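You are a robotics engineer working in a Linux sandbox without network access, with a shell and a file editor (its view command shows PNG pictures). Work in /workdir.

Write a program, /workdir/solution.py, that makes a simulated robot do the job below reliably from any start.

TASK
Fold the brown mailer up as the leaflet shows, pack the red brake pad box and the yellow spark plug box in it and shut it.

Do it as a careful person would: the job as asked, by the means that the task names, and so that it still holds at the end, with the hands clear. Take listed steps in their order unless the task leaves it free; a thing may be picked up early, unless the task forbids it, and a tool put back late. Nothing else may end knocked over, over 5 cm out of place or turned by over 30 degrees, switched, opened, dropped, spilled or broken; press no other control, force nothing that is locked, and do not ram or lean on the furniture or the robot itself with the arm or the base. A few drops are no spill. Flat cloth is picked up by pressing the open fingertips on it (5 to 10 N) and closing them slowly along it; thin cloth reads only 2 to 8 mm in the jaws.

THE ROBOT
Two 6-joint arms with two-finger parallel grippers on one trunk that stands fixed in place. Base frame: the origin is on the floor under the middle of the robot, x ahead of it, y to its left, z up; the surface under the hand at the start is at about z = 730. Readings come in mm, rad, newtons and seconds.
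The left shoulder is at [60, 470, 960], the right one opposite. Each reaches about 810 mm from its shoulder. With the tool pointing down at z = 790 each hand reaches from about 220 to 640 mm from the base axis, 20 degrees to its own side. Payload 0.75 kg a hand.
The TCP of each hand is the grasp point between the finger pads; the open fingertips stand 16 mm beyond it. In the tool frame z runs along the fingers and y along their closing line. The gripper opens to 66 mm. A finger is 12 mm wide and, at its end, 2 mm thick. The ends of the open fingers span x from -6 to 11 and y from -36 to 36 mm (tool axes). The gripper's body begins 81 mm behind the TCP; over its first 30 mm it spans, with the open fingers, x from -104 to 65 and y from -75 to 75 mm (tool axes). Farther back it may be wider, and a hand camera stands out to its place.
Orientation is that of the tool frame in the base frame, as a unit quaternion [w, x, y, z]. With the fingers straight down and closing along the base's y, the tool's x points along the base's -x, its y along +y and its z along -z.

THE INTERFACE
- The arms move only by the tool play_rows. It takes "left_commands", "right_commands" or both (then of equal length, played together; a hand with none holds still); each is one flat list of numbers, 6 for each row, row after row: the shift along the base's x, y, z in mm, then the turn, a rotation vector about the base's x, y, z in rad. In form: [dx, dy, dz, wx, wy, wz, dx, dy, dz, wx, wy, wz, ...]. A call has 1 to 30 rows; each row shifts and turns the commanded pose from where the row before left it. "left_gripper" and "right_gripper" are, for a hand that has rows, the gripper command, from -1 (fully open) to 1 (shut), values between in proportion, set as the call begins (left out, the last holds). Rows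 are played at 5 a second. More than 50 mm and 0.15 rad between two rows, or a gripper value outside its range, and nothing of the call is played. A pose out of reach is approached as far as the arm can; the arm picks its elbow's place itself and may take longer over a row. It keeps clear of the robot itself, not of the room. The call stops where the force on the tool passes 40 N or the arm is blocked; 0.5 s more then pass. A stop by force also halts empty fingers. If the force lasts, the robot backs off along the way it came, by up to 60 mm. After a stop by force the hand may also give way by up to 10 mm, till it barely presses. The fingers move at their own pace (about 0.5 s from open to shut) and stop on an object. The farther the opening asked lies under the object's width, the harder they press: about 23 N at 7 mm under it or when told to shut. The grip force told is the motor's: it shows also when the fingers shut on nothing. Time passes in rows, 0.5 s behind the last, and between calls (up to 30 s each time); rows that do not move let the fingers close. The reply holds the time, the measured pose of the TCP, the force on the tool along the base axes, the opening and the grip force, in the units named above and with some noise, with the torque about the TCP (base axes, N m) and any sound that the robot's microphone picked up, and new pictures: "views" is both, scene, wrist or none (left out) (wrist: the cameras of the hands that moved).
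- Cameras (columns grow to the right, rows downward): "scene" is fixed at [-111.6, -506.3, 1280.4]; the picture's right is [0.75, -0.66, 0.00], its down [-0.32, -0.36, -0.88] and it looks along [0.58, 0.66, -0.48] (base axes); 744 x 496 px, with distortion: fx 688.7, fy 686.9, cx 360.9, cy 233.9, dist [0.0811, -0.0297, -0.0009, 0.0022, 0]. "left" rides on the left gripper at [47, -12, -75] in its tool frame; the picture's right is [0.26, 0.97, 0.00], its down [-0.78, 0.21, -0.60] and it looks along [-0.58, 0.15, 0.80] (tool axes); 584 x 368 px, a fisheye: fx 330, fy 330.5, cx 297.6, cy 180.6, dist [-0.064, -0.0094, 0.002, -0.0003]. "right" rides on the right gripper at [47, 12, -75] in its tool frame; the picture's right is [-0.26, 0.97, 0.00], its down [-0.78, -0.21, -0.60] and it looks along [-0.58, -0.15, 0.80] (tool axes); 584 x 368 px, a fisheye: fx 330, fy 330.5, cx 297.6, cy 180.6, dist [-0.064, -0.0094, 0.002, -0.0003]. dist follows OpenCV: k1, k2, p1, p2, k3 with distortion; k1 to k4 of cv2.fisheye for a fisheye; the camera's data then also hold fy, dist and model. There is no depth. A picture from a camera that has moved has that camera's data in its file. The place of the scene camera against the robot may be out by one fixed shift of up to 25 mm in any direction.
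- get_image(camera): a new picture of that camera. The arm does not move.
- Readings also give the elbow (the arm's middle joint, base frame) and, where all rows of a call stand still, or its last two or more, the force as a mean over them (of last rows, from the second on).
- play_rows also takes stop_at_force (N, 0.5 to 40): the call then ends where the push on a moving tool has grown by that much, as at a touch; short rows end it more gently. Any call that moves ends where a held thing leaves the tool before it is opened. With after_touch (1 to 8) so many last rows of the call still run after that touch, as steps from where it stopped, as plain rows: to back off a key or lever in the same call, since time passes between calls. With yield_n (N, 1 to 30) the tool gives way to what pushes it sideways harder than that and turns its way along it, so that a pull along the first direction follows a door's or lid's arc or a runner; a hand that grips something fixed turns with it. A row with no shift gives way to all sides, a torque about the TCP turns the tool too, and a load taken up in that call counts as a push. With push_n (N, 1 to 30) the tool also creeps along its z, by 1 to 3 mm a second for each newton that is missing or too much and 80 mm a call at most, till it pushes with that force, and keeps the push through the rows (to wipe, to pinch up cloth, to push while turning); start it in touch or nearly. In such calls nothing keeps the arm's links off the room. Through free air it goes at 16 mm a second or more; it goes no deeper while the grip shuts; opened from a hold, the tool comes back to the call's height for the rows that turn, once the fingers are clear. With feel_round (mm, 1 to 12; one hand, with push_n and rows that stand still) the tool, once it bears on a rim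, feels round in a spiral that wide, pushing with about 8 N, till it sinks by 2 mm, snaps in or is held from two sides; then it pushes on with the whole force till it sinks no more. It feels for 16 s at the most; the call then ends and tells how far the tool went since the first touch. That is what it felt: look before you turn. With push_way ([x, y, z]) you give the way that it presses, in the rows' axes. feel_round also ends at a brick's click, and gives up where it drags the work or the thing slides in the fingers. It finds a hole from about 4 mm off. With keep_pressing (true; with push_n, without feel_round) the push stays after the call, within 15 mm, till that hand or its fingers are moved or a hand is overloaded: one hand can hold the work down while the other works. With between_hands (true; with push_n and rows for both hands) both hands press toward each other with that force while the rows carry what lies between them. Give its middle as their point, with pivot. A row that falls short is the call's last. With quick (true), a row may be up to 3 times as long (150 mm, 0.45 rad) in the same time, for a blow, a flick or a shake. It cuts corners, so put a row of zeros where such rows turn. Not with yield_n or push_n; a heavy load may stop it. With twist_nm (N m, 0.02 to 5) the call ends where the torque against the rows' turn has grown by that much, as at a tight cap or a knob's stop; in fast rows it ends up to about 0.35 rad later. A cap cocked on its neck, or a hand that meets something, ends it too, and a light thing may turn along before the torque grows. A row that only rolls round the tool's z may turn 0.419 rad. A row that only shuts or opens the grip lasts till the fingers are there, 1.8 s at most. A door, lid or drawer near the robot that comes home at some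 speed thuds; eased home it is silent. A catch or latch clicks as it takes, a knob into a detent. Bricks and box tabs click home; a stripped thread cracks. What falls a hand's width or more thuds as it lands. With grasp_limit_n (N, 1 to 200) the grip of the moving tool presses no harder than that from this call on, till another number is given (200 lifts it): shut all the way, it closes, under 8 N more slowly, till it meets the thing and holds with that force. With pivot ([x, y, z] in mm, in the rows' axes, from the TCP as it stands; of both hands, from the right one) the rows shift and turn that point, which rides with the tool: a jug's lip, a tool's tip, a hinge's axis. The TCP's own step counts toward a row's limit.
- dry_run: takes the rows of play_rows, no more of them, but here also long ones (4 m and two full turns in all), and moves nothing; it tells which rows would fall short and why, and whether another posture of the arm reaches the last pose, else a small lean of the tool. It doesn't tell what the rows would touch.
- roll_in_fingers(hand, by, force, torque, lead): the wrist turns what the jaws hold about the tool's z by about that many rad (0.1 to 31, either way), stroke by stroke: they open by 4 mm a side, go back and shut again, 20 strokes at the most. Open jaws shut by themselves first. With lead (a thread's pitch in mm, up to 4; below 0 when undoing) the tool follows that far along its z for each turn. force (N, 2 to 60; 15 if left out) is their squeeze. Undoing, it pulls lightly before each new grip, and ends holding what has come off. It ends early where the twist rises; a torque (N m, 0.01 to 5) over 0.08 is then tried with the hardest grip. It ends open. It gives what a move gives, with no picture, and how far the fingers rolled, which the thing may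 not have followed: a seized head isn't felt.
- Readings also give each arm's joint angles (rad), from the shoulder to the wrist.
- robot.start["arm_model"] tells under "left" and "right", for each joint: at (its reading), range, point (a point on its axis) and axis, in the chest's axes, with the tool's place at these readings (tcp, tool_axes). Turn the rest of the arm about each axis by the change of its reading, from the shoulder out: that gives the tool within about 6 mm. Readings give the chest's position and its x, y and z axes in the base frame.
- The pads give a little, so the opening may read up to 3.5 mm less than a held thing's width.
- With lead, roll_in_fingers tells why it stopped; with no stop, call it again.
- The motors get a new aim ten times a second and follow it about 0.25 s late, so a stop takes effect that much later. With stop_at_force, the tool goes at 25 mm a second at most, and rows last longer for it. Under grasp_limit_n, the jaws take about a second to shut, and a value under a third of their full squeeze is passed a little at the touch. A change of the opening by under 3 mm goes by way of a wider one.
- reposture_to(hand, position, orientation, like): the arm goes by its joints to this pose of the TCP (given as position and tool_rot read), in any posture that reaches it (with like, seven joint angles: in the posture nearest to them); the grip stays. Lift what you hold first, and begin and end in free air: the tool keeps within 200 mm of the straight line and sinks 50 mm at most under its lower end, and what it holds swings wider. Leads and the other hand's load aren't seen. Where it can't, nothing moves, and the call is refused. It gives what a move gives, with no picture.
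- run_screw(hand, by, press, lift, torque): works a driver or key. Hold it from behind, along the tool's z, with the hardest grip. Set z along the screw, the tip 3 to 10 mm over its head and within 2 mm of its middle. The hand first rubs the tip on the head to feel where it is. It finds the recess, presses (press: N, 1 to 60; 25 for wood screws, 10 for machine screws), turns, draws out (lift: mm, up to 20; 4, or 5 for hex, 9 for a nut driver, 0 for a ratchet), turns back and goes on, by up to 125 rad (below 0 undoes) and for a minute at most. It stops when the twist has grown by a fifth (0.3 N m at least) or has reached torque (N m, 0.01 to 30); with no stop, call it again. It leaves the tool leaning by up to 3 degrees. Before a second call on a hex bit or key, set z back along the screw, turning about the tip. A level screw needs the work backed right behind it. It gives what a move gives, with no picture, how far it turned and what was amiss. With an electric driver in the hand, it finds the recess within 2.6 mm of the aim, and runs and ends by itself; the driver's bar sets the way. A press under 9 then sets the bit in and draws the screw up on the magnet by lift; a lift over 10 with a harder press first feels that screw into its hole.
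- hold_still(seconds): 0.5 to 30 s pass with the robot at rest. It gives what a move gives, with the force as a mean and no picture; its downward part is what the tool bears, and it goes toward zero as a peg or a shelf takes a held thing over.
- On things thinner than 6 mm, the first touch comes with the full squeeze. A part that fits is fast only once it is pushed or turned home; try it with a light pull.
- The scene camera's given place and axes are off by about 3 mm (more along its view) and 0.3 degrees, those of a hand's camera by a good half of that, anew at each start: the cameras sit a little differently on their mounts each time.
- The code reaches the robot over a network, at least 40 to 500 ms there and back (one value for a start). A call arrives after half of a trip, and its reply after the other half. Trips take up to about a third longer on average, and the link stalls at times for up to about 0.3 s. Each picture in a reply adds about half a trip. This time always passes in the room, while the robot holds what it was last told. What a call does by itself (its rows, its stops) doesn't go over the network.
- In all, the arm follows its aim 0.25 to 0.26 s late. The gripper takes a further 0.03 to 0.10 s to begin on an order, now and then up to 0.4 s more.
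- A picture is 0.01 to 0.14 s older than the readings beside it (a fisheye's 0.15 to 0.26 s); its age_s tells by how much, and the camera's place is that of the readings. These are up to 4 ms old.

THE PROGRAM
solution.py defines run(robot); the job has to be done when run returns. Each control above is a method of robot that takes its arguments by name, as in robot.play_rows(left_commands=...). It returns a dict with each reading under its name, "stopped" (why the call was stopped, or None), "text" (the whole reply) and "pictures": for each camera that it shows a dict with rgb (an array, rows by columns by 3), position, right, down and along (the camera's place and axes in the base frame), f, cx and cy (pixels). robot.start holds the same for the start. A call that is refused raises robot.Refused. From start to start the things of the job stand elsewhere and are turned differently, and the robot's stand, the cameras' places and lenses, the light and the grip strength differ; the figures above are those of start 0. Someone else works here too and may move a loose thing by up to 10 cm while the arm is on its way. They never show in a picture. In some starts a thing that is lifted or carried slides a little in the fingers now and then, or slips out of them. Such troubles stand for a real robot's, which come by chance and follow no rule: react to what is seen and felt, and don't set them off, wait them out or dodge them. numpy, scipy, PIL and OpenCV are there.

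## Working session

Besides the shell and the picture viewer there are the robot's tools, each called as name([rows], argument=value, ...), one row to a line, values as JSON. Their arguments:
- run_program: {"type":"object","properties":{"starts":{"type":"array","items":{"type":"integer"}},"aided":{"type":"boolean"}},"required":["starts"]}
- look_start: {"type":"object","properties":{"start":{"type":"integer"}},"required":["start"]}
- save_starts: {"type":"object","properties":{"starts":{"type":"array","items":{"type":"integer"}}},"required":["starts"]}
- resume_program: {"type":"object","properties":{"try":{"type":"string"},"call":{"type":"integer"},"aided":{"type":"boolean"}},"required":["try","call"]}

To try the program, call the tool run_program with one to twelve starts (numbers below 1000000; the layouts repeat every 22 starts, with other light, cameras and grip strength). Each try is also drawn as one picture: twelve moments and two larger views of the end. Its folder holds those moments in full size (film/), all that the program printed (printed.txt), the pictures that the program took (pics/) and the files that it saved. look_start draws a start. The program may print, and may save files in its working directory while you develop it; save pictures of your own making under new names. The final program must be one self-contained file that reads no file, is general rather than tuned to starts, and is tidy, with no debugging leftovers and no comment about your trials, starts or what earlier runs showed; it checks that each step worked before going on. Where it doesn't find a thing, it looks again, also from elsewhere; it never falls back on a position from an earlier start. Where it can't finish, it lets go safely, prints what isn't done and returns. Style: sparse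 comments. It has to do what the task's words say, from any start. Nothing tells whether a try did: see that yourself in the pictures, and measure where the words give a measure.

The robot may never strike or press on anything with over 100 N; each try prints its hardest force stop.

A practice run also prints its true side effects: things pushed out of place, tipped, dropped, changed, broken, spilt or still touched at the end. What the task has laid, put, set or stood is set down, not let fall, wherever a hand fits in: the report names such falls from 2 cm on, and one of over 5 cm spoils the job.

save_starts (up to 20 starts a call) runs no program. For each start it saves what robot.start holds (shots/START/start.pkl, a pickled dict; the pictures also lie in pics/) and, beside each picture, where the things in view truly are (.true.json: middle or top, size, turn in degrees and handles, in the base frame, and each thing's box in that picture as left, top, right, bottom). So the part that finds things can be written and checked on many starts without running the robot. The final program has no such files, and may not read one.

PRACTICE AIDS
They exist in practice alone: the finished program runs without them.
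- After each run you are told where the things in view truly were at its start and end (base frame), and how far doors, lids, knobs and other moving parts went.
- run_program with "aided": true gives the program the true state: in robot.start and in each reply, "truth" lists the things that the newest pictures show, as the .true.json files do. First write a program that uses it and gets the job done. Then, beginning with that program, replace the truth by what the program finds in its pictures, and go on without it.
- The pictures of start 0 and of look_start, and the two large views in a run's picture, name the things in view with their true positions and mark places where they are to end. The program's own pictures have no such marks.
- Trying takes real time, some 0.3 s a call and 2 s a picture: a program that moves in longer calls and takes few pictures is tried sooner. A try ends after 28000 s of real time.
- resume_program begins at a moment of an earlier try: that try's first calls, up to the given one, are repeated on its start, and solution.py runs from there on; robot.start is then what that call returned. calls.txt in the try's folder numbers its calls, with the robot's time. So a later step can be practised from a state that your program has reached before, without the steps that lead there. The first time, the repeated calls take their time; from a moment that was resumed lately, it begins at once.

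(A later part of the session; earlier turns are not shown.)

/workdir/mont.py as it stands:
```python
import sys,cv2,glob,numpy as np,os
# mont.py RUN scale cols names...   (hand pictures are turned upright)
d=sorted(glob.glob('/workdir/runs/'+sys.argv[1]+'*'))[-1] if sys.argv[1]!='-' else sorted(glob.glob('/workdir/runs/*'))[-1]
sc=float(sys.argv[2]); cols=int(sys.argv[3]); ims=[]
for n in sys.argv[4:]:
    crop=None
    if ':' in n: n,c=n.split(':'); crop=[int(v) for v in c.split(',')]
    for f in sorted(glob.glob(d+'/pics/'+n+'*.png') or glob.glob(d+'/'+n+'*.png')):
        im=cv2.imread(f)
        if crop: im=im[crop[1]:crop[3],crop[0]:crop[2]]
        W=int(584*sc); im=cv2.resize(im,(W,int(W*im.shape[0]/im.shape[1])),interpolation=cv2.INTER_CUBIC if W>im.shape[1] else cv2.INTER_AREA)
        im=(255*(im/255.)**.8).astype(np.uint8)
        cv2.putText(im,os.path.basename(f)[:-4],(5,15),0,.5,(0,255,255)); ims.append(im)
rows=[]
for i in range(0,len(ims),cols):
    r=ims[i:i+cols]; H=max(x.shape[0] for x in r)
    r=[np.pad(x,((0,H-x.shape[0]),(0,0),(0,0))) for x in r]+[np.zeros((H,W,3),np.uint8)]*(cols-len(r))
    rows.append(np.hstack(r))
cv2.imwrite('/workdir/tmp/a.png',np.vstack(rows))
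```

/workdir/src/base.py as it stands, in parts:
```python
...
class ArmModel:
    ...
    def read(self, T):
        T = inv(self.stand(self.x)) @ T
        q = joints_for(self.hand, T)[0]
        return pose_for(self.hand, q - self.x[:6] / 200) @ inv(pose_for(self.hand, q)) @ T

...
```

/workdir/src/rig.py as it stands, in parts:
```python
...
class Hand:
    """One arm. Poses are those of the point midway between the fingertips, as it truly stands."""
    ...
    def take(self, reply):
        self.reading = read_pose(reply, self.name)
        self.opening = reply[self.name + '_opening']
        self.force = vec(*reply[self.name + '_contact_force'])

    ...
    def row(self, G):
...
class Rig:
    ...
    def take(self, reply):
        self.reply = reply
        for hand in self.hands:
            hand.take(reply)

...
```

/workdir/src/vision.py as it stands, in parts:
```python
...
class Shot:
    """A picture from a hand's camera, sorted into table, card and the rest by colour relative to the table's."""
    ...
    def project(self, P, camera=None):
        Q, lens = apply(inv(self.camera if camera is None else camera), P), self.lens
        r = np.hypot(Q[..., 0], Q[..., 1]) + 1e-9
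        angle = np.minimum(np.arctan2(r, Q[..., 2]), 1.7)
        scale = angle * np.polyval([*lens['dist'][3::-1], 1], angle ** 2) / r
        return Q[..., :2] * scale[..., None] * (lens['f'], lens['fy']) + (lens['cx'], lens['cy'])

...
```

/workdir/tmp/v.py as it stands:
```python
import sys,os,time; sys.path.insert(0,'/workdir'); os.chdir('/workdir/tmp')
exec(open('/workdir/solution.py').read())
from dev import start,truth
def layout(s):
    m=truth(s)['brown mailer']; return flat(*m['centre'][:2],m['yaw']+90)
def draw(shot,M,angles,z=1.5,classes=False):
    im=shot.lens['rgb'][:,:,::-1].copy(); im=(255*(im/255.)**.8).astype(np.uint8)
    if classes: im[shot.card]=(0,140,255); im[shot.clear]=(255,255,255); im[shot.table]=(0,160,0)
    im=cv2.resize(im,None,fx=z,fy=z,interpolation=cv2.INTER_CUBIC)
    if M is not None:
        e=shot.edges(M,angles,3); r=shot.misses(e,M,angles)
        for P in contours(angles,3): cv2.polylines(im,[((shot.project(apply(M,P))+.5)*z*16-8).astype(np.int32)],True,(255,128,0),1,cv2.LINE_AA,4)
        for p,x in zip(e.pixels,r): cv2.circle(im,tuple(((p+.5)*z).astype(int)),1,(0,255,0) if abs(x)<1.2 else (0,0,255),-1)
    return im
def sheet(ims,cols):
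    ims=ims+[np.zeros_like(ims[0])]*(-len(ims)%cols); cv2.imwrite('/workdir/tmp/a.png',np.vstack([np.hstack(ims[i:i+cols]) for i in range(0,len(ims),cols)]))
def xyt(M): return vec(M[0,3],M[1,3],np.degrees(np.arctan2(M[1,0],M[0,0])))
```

run_program(starts=[1,6,10,20], aided=true)

```text
start 1: the program ran to its end; ended at 84 s after 23 calls; force stops 0; side effects: none; picture: runs/055_start1/film.png
truly, at the start (base frame, mm): brown mailer middle [354.0, 38.0, 731.0], turned -57.0 degrees; red brake pad box middle [487.0, -222.0, 741.0], turned 158.0 degrees; brown mailer inside top [358.0, 41.0, 733.0], turned -57.0 degrees; yellow spark plug box middle [564.0, -140.0, 741.0], turned -109.0 degrees; brown mailer left outer wall middle [288.0, 141.0, 731.0], turned to -0.0 degrees (shut 90.0, open 0.0); round orange lens middle [405.0, -300.0, 754.0], turned -90.0 degrees; brown mailer left back ear middle [359.0, 176.0, 731.0], turned to 0.0 degrees (shut 90.0, open 0.0); round orange lens middle [305.0, -300.0, 754.0], turned -90.0 degrees; brown mailer left wall top middle [270.0, 168.0, 731.0], turned to -0.0 degrees (shut 90.0, open 0.0); brown mailer back wall middle [422.0, 82.0, 731.0], turned to -0.0 degrees (shut 90.0, open 0.0); brown mailer left front ear middle [227.0, 90.0, 731.0], turned to -0.0 degrees (shut 90.0, open 0.0); blue jet kit box middle [323.0, -163.0, 739.0], turned -121.0 degrees; brown mailer left inner wall middle [253.0, 195.0, 731.0], turned to -0.0 degrees (shut 90.0, open 0.0); brown mailer front wall middle [287.0, -5.0, 731.0], turned to 0.0 degrees (shut 90.0, open 0.0); brown mailer left lid wing middle [432.0, 212.0, 731.0], turned to 0.0 degrees (shut 90.0, open 0.0); brown mailer lid middle [488.0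, 125.0, 731.0], turned to -0.0 degrees (shut 90.0, open 0.0)
truly, at the end (base frame, mm): brown mailer middle [354.0, 38.0, 731.0], turned -57.0 degrees; red brake pad box middle [487.0, -222.0, 741.0], turned 158.0 degrees; brown mailer inside top [358.0, 41.0, 733.0], turned -57.0 degrees; yellow spark plug box middle [564.0, -140.0, 741.0], turned -109.0 degrees; round orange lens middle [305.0, -300.0, 754.0], turned -90.0 degrees; blue jet kit box middle [323.0, -163.0, 739.0], turned -121.0 degrees; round orange lens middle [405.0, -300.0, 754.0], turned -90.0 degrees; brown mailer right front ear middle [349.0, -99.0, 731.0], turned to -0.0 degrees (shut 90.0, open 0.0); brown mailer left inner wall middle [253.0, 195.0, 731.0], turned to -0.0 degrees (shut 90.0, open 0.0); brown mailer left back ear middle [359.0, 176.0, 731.0], turned to 0.0 degrees (shut 90.0, open 0.0); brown mailer left wall top middle [270.0, 168.0, 731.0], turned to -0.0 degrees (shut 90.0, open 0.0); brown mailer left lid wing middle [432.0, 212.0, 731.0], turned to 0.0 degrees (shut 90.0, open 0.0); brown mailer right inner wall middle [456.0, -118.0, 731.0], turned to -0.0 degrees (shut 90.0, open 0.0); brown mailer right wall top middle [439.0, -91.0, 731.0], turned to -0.0 degrees (shut 90.0, open 0.0); chrome reflector bowl middle [370.0, -385.0, 741.0], turned -90.0 degrees; large white bulb middle [280.0, -417.0, 757.0], turned -90.0 degrees
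truly, parts that move: brown mailer left outer wall turns from 90 (shut) to 0 (open) degrees: -0 at the start, -0 to -0 on the way, -0 at the end; brown mailer left back ear turns from 90 (shut) to 0 (open) degrees: 0 at the start, 0 to 0 on the way, 0 at the end; brown mailer left wall top turns from 90 (shut) to 0 (open) degrees: -0 at the start, -0 to -0 on the way, -0 at the end; brown mailer back wall turns from 90 (shut) to 0 (open) degrees: -0 at the start, -0 to -0 on the way, -0 at the end; brown mailer left front ear turns from 90 (shut) to 0 (open) degrees: -0 at the start, -0 to -0 on the way, -0 at the end; brown mailer left inner wall turns from 90 (shut) to 0 (open) degrees: -0 at the start, -0 to -0 on the way, -0 at the end; brown mailer front wall turns from 90 (shut) to 0 (open) degrees: 0 at the start, 0 to 0 on the way, 0 at the end; brown mailer left lid wing turns from 90 (shut) to 0 (open) degrees: 0 at the start, 0 to 0 on the way, 0 at the end
20 misfit 2.7 err [-0.2 -0.2] 0.04 t 125 cpu 9

start 6: the program ran to its end; ended at 91 s after 23 calls; force stops 0; side effects: none; picture: runs/055_start6/film.png
truly, at the start (base frame, mm): brown mailer middle [251.0, 7.0, 731.0], turned -79.0 degrees; red brake pad box middle [499.0, -248.0, 741.0], turned -147.0 degrees; brown mailer inside top [255.0, 8.0, 733.0], turned -79.0 degrees; yellow spark plug box middle [364.0, -260.0, 741.0], turned -85.0 degrees; round orange lens middle [355.0, -350.0, 754.0], turned -90.0 degrees; brown mailer back wall middle [330.0, 22.0, 731.0], turned to -0.0 degrees (shut 90.0, open 0.0); brown mailer left back ear middle [308.0, 132.0, 731.0], turned to 0.0 degrees (shut 90.0, open 0.0); brown mailer lid middle [408.0, 37.0, 731.0],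 turned to -0.0 degrees (shut 90.0, open 0.0); round orange lens middle [255.0, -350.0, 754.0], turned -90.0 degrees; brown mailer left lid wing middle [389.0, 138.0, 731.0], turned to 0.0 degrees (shut 90.0, open 0.0); chrome reflector bowl middle [320.0, -435.0, 741.0], turned -90.0 degrees; brown mailer left outer wall middle [228.0, 128.0, 731.0], turned to -0.0 degrees (shut 90.0, open 0.0); brown mailer tuck flap middle [481.0, 51.0, 731.0], turned to -0.0 degrees (shut 90.0, open 0.0); brown mailer left wall top middle [222.0, 159.0, 731.0], turned to -0.0 degrees (shut 90.0, open 0.0); blue jet kit box middle [234.0, -252.0, 739.0], turned -105.0 degrees; black lamp housing middle [435.0, -485.0, 744.0], turned -90.0 degrees
truly, at the end (base frame, mm): brown mailer middle [251.0, 7.0, 731.0], turned -79.0 degrees; red brake pad box middle [499.0, -248.0, 741.0], turned -147.0 degrees; yellow spark plug box middle [364.0, -260.0, 741.0], turned -85.0 degrees; brown mailer right inner wall middle [285.0, -176.0, 731.0], turned to -0.0 degrees (shut 90.0, open 0.0); blue jet kit box middle [234.0, -252.0, 739.0], turned -105.0 degrees; brown mailer right wall top middle [280.0, -145.0, 731.0], turned to -0.0 degrees (shut 90.0, open 0.0); brown mailer right outer wall middle [274.0, -113.0, 731.0], turned to -0.0 degrees (shut 90.0, open 0.0); round orange lens middle [355.0, -350.0, 754.0], turned -90.0 degrees; round orange lens middle [255.0, -350.0, 754.0], turned -90.0 degrees; brown mailer right back ear middle [349.0, -89.0, 731.0], turned to 0.0 degrees (shut 90.0, open 0.0); brown mailer right front ear middle [194.0, -118.0, 731.0], turned to -0.0 degrees (shut 90.0, open 0.0); brown mailer left inner wall middle [216.0, 190.0, 731.0], turned to -0.0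 degrees (shut 90.0, open 0.0); brown mailer right lid wing middle [427.0, -64.0, 731.0], turned to 0.0 degrees (shut 90.0, open 0.0); brown mailer left wall top middle [222.0, 159.0, 731.0], turned to -0.0 degrees (shut 90.0, open 0.0); brown mailer left back ear middle [308.0, 132.0, 731.0], turned to 0.0 degrees (shut 90.0, open 0.0); brown mailer left lid wing middle [389.0, 138.0, 731.0], turned to 0.0 degrees (shut 90.0, open 0.0)
truly, parts that move: brown mailer back wall turns from 90 (shut) to 0 (open) degrees: -0 at the start, -0 to -0 on the way, -0 at the end; brown mailer left back ear turns from 90 (shut) to 0 (open) degrees: 0 at the start, 0 to 0 on the way, 0 at the end; brown mailer lid turns from 90 (shut) to 0 (open) degrees: -0 at the start, -0 to -0 on the way, -0 at the end; brown mailer left lid wing turns from 90 (shut) to 0 (open) degrees: 0 at the start, 0 to 0 on the way, 0 at the end; brown mailer left outer wall turns from 90 (shut) to 0 (open) degrees: -0 at the start, -0 to -0 on the way, -0 at the end; brown mailer tuck flap turns from 90 (shut) to 0 (open) degrees: -0 at the start, -0 to -0 on the way, -0 at the end; brown mailer left wall top turns from 90 (shut) to 0 (open) degrees: -0 at the start, -0 to -0 on the way, -0 at the end; brown mailer right inner wall turns from 90 (shut) to 0 (open) degrees: -0 at the start, -0 to -0 on the way, -0 at the end
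20 misfit 2.1 err [0.1 1.2] 0.31 t 130 cpu 9

start 10: the program ran to its end; ended at 82 s after 23 calls; force stops 0; side effects: none; picture: runs/055_start10/film.png
truly, at the start (base frame, mm): brown mailer middle [343.0, 77.0, 731.0], turned -111.0 degrees; red brake pad box middle [505.0, -266.0, 741.0], turned -131.0 degrees; brown mailer inside top [346.0, 76.0, 733.0], turned -111.0 degrees; yellow spark plug box middle [483.0, -154.0, 741.0], turned -119.0 degrees; brown mailer front wall middle [268.0, 106.0, 731.0], turned to 0.0 degrees (shut 90.0, open 0.0); brown mailer left front ear middle [309.0, 211.0, 731.0], turned to -0.0 degrees (shut 90.0, open 0.0); brown mailer left outer wall middle [386.0, 192.0, 731.0], turned to -0.0 degrees (shut 90.0, open 0.0); brown mailer left wall top middle [398.0, 222.0, 731.0], turned to -0.0 degrees (shut 90.0, open 0.0); brown mailer left back ear middle [457.0, 154.0, 731.0], turned to 0.0 degrees (shut 90.0, open 0.0); brown mailer back wall middle [418.0, 48.0, 731.0], turned to -0.0 degrees (shut 90.0, open 0.0); brown mailer left inner wall middle [409.0, 251.0, 731.0], turned to -0.0 degrees (shut 90.0, open 0.0); blue jet kit box middle [381.0, -159.0, 739.0], turned -98.0 degrees; brown mailer right front ear middle [229.0, 1.0, 731.0], turned to -0.0 degrees (shut 90.0, open 0.0); round orange lens middle [305.0, -300.0, 754.0], turned -90.0 degrees; brown mailer right inner wall middle [276.0, -97.0, 731.0], turned to -0.0 degrees (shut 90.0, open 0.0); brown mailer right outer wall middle [299.0, -37.0, 731.0], turned to -0.0 degrees (shut 90.0, open 0.0)
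truly, at the end (base frame, mm): brown mailer middle [343.0, 77.0, 731.0], turned -111.0 degrees; red brake pad box middle [505.0, -266.0, 741.0], turned -131.0 degrees; brown mailer inside top [346.0, 76.0, 733.0], turned -111.0 degrees; yellow spark plug box middle [483.0, -154.0, 741.0], turned -119.0 degrees; round orange lens middle [305.0, -300.0, 754.0], turned -90.0 degrees; round orange lens middle [405.0, -300.0, 754.0], turned -90.0 degrees; blue jet kit box middle [381.0, -159.0, 739.0], turned -98.0 degrees; brown mailer right inner wall middle [276.0, -97.0, 731.0], turned to -0.0 degrees (shut 90.0, open 0.0); brown mailer left front ear middle [309.0, 211.0, 731.0], turned to -0.0 degrees (shut 90.0, open 0.0); brown mailer left inner wall middle [409.0, 251.0, 731.0], turned to -0.0 degrees (shut 90.0, open 0.0); brown mailer right wall top middle [287.0, -67.0, 731.0], turned to -0.0 degrees (shut 90.0, open 0.0); brown mailer left wall top middle [398.0, 222.0, 731.0], turned to -0.0 degrees (shut 90.0, open 0.0); brown mailer right back ear middle [376.0, -56.0, 731.0], turned to 0.0 degrees (shut 90.0, open 0.0); brown mailer left outer wall middle [386.0, 192.0, 731.0], turned to -0.0 degrees (shut 90.0, open 0.0); chrome reflector bowl middle [370.0, -385.0, 741.0], turned -90.0 degrees; brown mailer right outer wall middle [299.0, -37.0, 731.0], turned to -0.0 degrees (shut 90.0, open 0.0)
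truly, parts that move: brown mailer front wall turns from 90 (shut) to 0 (open) degrees: 0 at the start, 0 to 0 on the way, 0 at the end; brown mailer left front ear turns from 90 (shut) to 0 (open) degrees: -0 at the start, -0 to -0 on the way, -0 at the end; brown mailer left outer wall turns from 90 (shut) to 0 (open) degrees: -0 at the start, -0 to -0 on the way, -0 at the end; brown mailer left wall top turns from 90 (shut) to 0 (open) degrees: -0 at the start, -0 to -0 on the way, -0 at the end; brown mailer left back ear turns from 90 (shut) to 0 (open) degrees: 0 at the start, 0 to 0 on the way, 0 at the end; brown mailer back wall turns from 90 (shut) to 0 (open) degrees: -0 at the start, -0 to -0 on the way, -0 at the end; brown mailer left inner wall turns from 90 (shut) to 0 (open) degrees: -0 at the start, -0 to -0 on the way, -0 at the end; brown mailer right front ear turns from 90 (shut) to 0 (open) degrees: -0 at the start, -0 to -0 on the way, -0 at the end
20 misfit 1.5 err [-8.2 -1.9] 0.3 t 124 cpu 9

start 20: the program ran to its end; ended at 80 s after 23 calls; force stops 0; side effects: none; picture: runs/055_start20/film.png
truly, at the start (base frame, mm): brown mailer middle [345.0, 72.0, 731.0], turned -109.0 degrees; red brake pad box middle [519.0, -231.0, 741.0], turned 104.0 degrees; brown mailer inside top [349.0, 71.0, 733.0], turned -109.0 degrees; yellow spark plug box middle [537.0, -140.0, 741.0], turned 107.0 degrees; round orange lens middle [405.0, -300.0, 754.0], turned -90.0 degrees; round orange lens middle [305.0, -300.0, 754.0], turned -90.0 degrees; brown mailer front wall middle [269.0, 99.0, 731.0], turned to 0.0 degrees (shut 90.0, open 0.0); brown mailer left front ear middle [308.0, 204.0, 731.0], turned to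 -0.0 degrees (shut 90.0, open 0.0); brown mailer left outer wall middle [386.0, 187.0, 731.0], turned to -0.0 degrees (shut 90.0, open 0.0); blue jet kit box middle [272.0, -208.0, 739.0], turned -56.0 degrees; brown mailer left wall top middle [396.0, 218.0, 731.0], turned to -0.0 degrees (shut 90.0, open 0.0); brown mailer back wall middle [421.0, 45.0, 731.0], turned to -0.0 degrees (shut 90.0, open 0.0); brown mailer left back ear middle [457.0, 152.0, 731.0], turned to 0.0 degrees (shut 90.0, open 0.0); brown mailer left inner wall middle [407.0, 248.0, 731.0], turned to -0.0 degrees (shut 90.0, open 0.0); brown mailer right inner wall middle [283.0, -104.0, 731.0], turned to -0.0 degrees (shut 90.0, open 0.0); brown mailer right back ear middle [382.0, -60.0, 731.0], turned to 0.0 degrees (shut 90.0, open 0.0)
truly, at the end (base frame, mm): brown mailer middle [345.0, 72.0, 731.0], turned -109.0 degrees; red brake pad box middle [519.0, -231.0, 741.0], turned 104.0 degrees; brown mailer inside top [349.0, 71.0, 733.0], turned -109.0 degrees; yellow spark plug box middle [537.0, -140.0, 741.0], turned 107.0 degrees; round orange lens middle [305.0, -300.0, 754.0], turned -90.0 degrees; blue jet kit box middle [272.0, -208.0, 739.0], turned -56.0 degrees; round orange lens middle [405.0, -300.0, 754.0], turned -90.0 degrees; brown mailer right inner wall middle [283.0, -104.0, 731.0], turned to -0.0 degrees (shut 90.0, open 0.0); brown mailer left front ear middle [308.0, 204.0, 731.0], turned to -0.0 degrees (shut 90.0, open 0.0); brown mailer left inner wall middle [407.0, 248.0, 731.0], turned to -0.0 degrees (shut 90.0, open 0.0); brown mailer right wall top middle [293.0, -74.0, 731.0], turned to -0.0 degrees (shut 90.0, open 0.0); brown mailer left wall top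 middle [396.0, 218.0, 731.0], turned to -0.0 degrees (shut 90.0, open 0.0); brown mailer left outer wall middle [386.0, 187.0, 731.0], turned to -0.0 degrees (shut 90.0, open 0.0); brown mailer right back ear middle [382.0, -60.0, 731.0], turned to 0.0 degrees (shut 90.0, open 0.0); chrome reflector bowl middle [370.0, -385.0, 741.0], turned -90.0 degrees; brown mailer right outer wall middle [304.0, -44.0, 731.0], turned to -0.0 degrees (shut 90.0, open 0.0)
truly, parts that move: brown mailer front wall turns from 90 (shut) to 0 (open) degrees: 0 at the start, 0 to 0 on the way, 0 at the end; brown mailer left front ear turns from 90 (shut) to 0 (open) degrees: -0 at the start, -0 to -0 on the way, -0 at the end; brown mailer left outer wall turns from 90 (shut) to 0 (open) degrees: -0 at the start, -0 to -0 on the way, -0 at the end; brown mailer left wall top turns from 90 (shut) to 0 (open) degrees: -0 at the start, -0 to -0 on the way, -0 at the end; brown mailer back wall turns from 90 (shut) to 0 (open) degrees: -0 at the start, -0 to -0 on the way, -0 at the end; brown mailer left back ear turns from 90 (shut) to 0 (open) degrees: 0 at the start, 0 to 0 on the way, 0 at the end; brown mailer left inner wall turns from 90 (shut) to 0 (open) degrees: -0 at the start, -0 to -0 on the way, -0 at the end; brown mailer right inner wall turns from 90 (shut) to 0 (open) degrees: -0 at the start, -0 to -0 on the way, -0 at the end
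20 misfit 2.3 err [-5.5 -6.9] -0.74 t 122 cpu 10
```

```bash
cd /workdir && cat runs/055_start1/log.txt | tail -3 | cut -c1-200; python3 mont.py 055_start1 0.6 4 c2_ c3_ c4_ c5_ c6_ c7_ c8_ c9_ c10_ c11_ c13_ c14_
```

```text
23 park r [-171.4 -183.3 200.9] d[1 1 1] F[10 2 -3] o66 g0  
left [-2.7  0.4  1.5  8.1 -1.4  5.   0.   0.8  2.2 -0.8 -1.1 -0.1 -0.9 -0.5 -0.8 -0.7  1.   0.6]
right [-2.   0.6  0.1  5.4  0.7  0.8 -0.  -0.8  1.2  0.9 -0.4  0.1 -1.   3.1 -4.7 -0.3 -0.3 -0.2]
```

View /workdir/tmp/a.png

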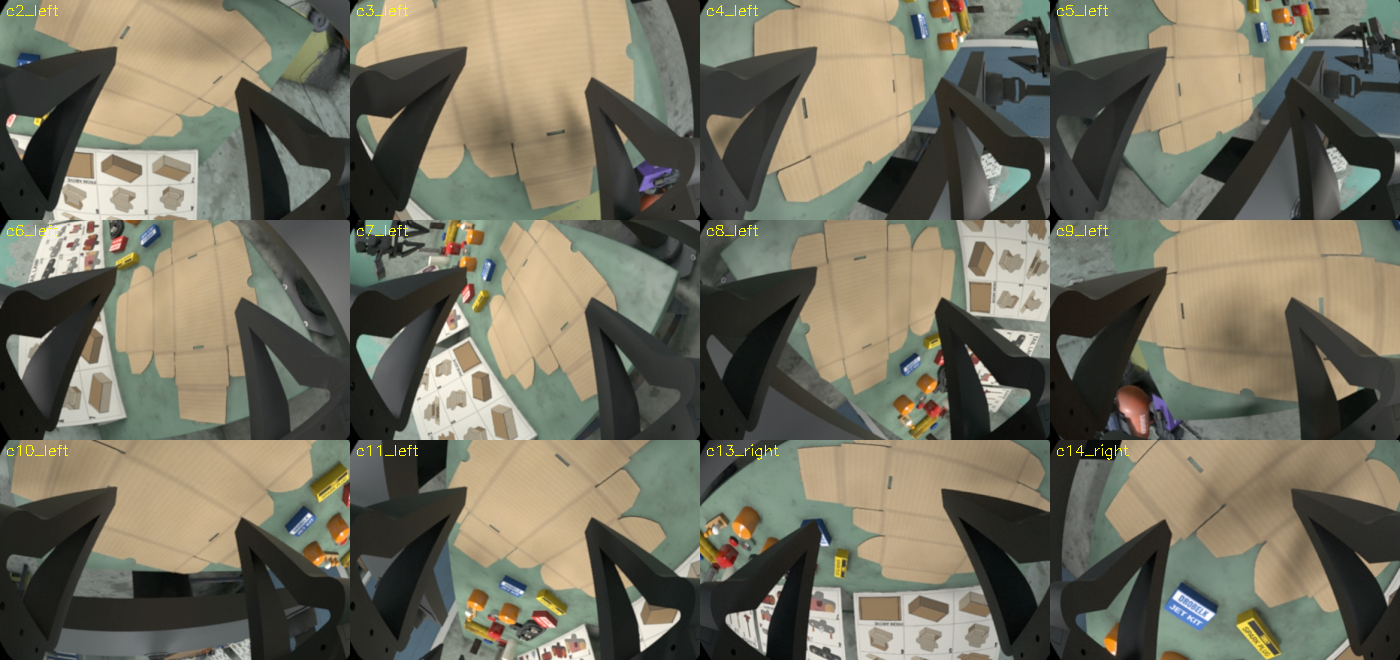

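```bash
cd /workdir && cat >> tmp/v.py <<'EOF'
import glob
def load(run):
    return pickle.load(open(sorted(glob.glob('/workdir/runs/'+run+'*'))[0 if '_' not in run else 0]+'/log.pkl','rb')) if '_' not in run else pickle.load(open('/workdir/runs/'+run+'/log.pkl','rb'))
def shot_of(log,i,name,hands={}):
    h=hands.setdefault((id(log),name),None) or Hand(name,log[i]); hands[id(log),name]=h
    h.take(log[i]); h.model.x=log[-1]['hands'][name]['x'] if 'x' not in log[-1] else log[-1]['x'][name]
    return Shot(h,log[i]['pictures'][name])
EOF
cat > tmp/t.py <<'EOF'
exec(open('/workdir/tmp/v.py').read())
ims=[]
for run in ('055_start1','055_start6','055_start10','055_start20'):
    log=load(run); row=[]
    X,Y=np.meshgrid(np.arange(620,180,-1.),np.arange(400,200,-1.),indexing='ij'); P=np.stack([X,Y,0*X+730],-1)
    for i in (2,3,4,5,6,7,8):
        s=shot_of(log,i,'left'); p=s.project(P).astype(np.float32)
        im=cv2.remap(s.lens['rgb'][:,:,::-1].copy(),p[...,0],p[...,1],cv2.INTER_LINEAR); t=cv2.remap(s.table.astype(np.uint8),p[...,0],p[...,1],cv2.INTER_NEAREST)
        im[(t>0)&((X+Y)%4==0)&(X%2==0)]=(0,255,0); row.append(im[::2,:][:, :])
    ims+=row
sheet(ims,7)
EOF
python3 tmp/t.py
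```

```text
(no output)
```

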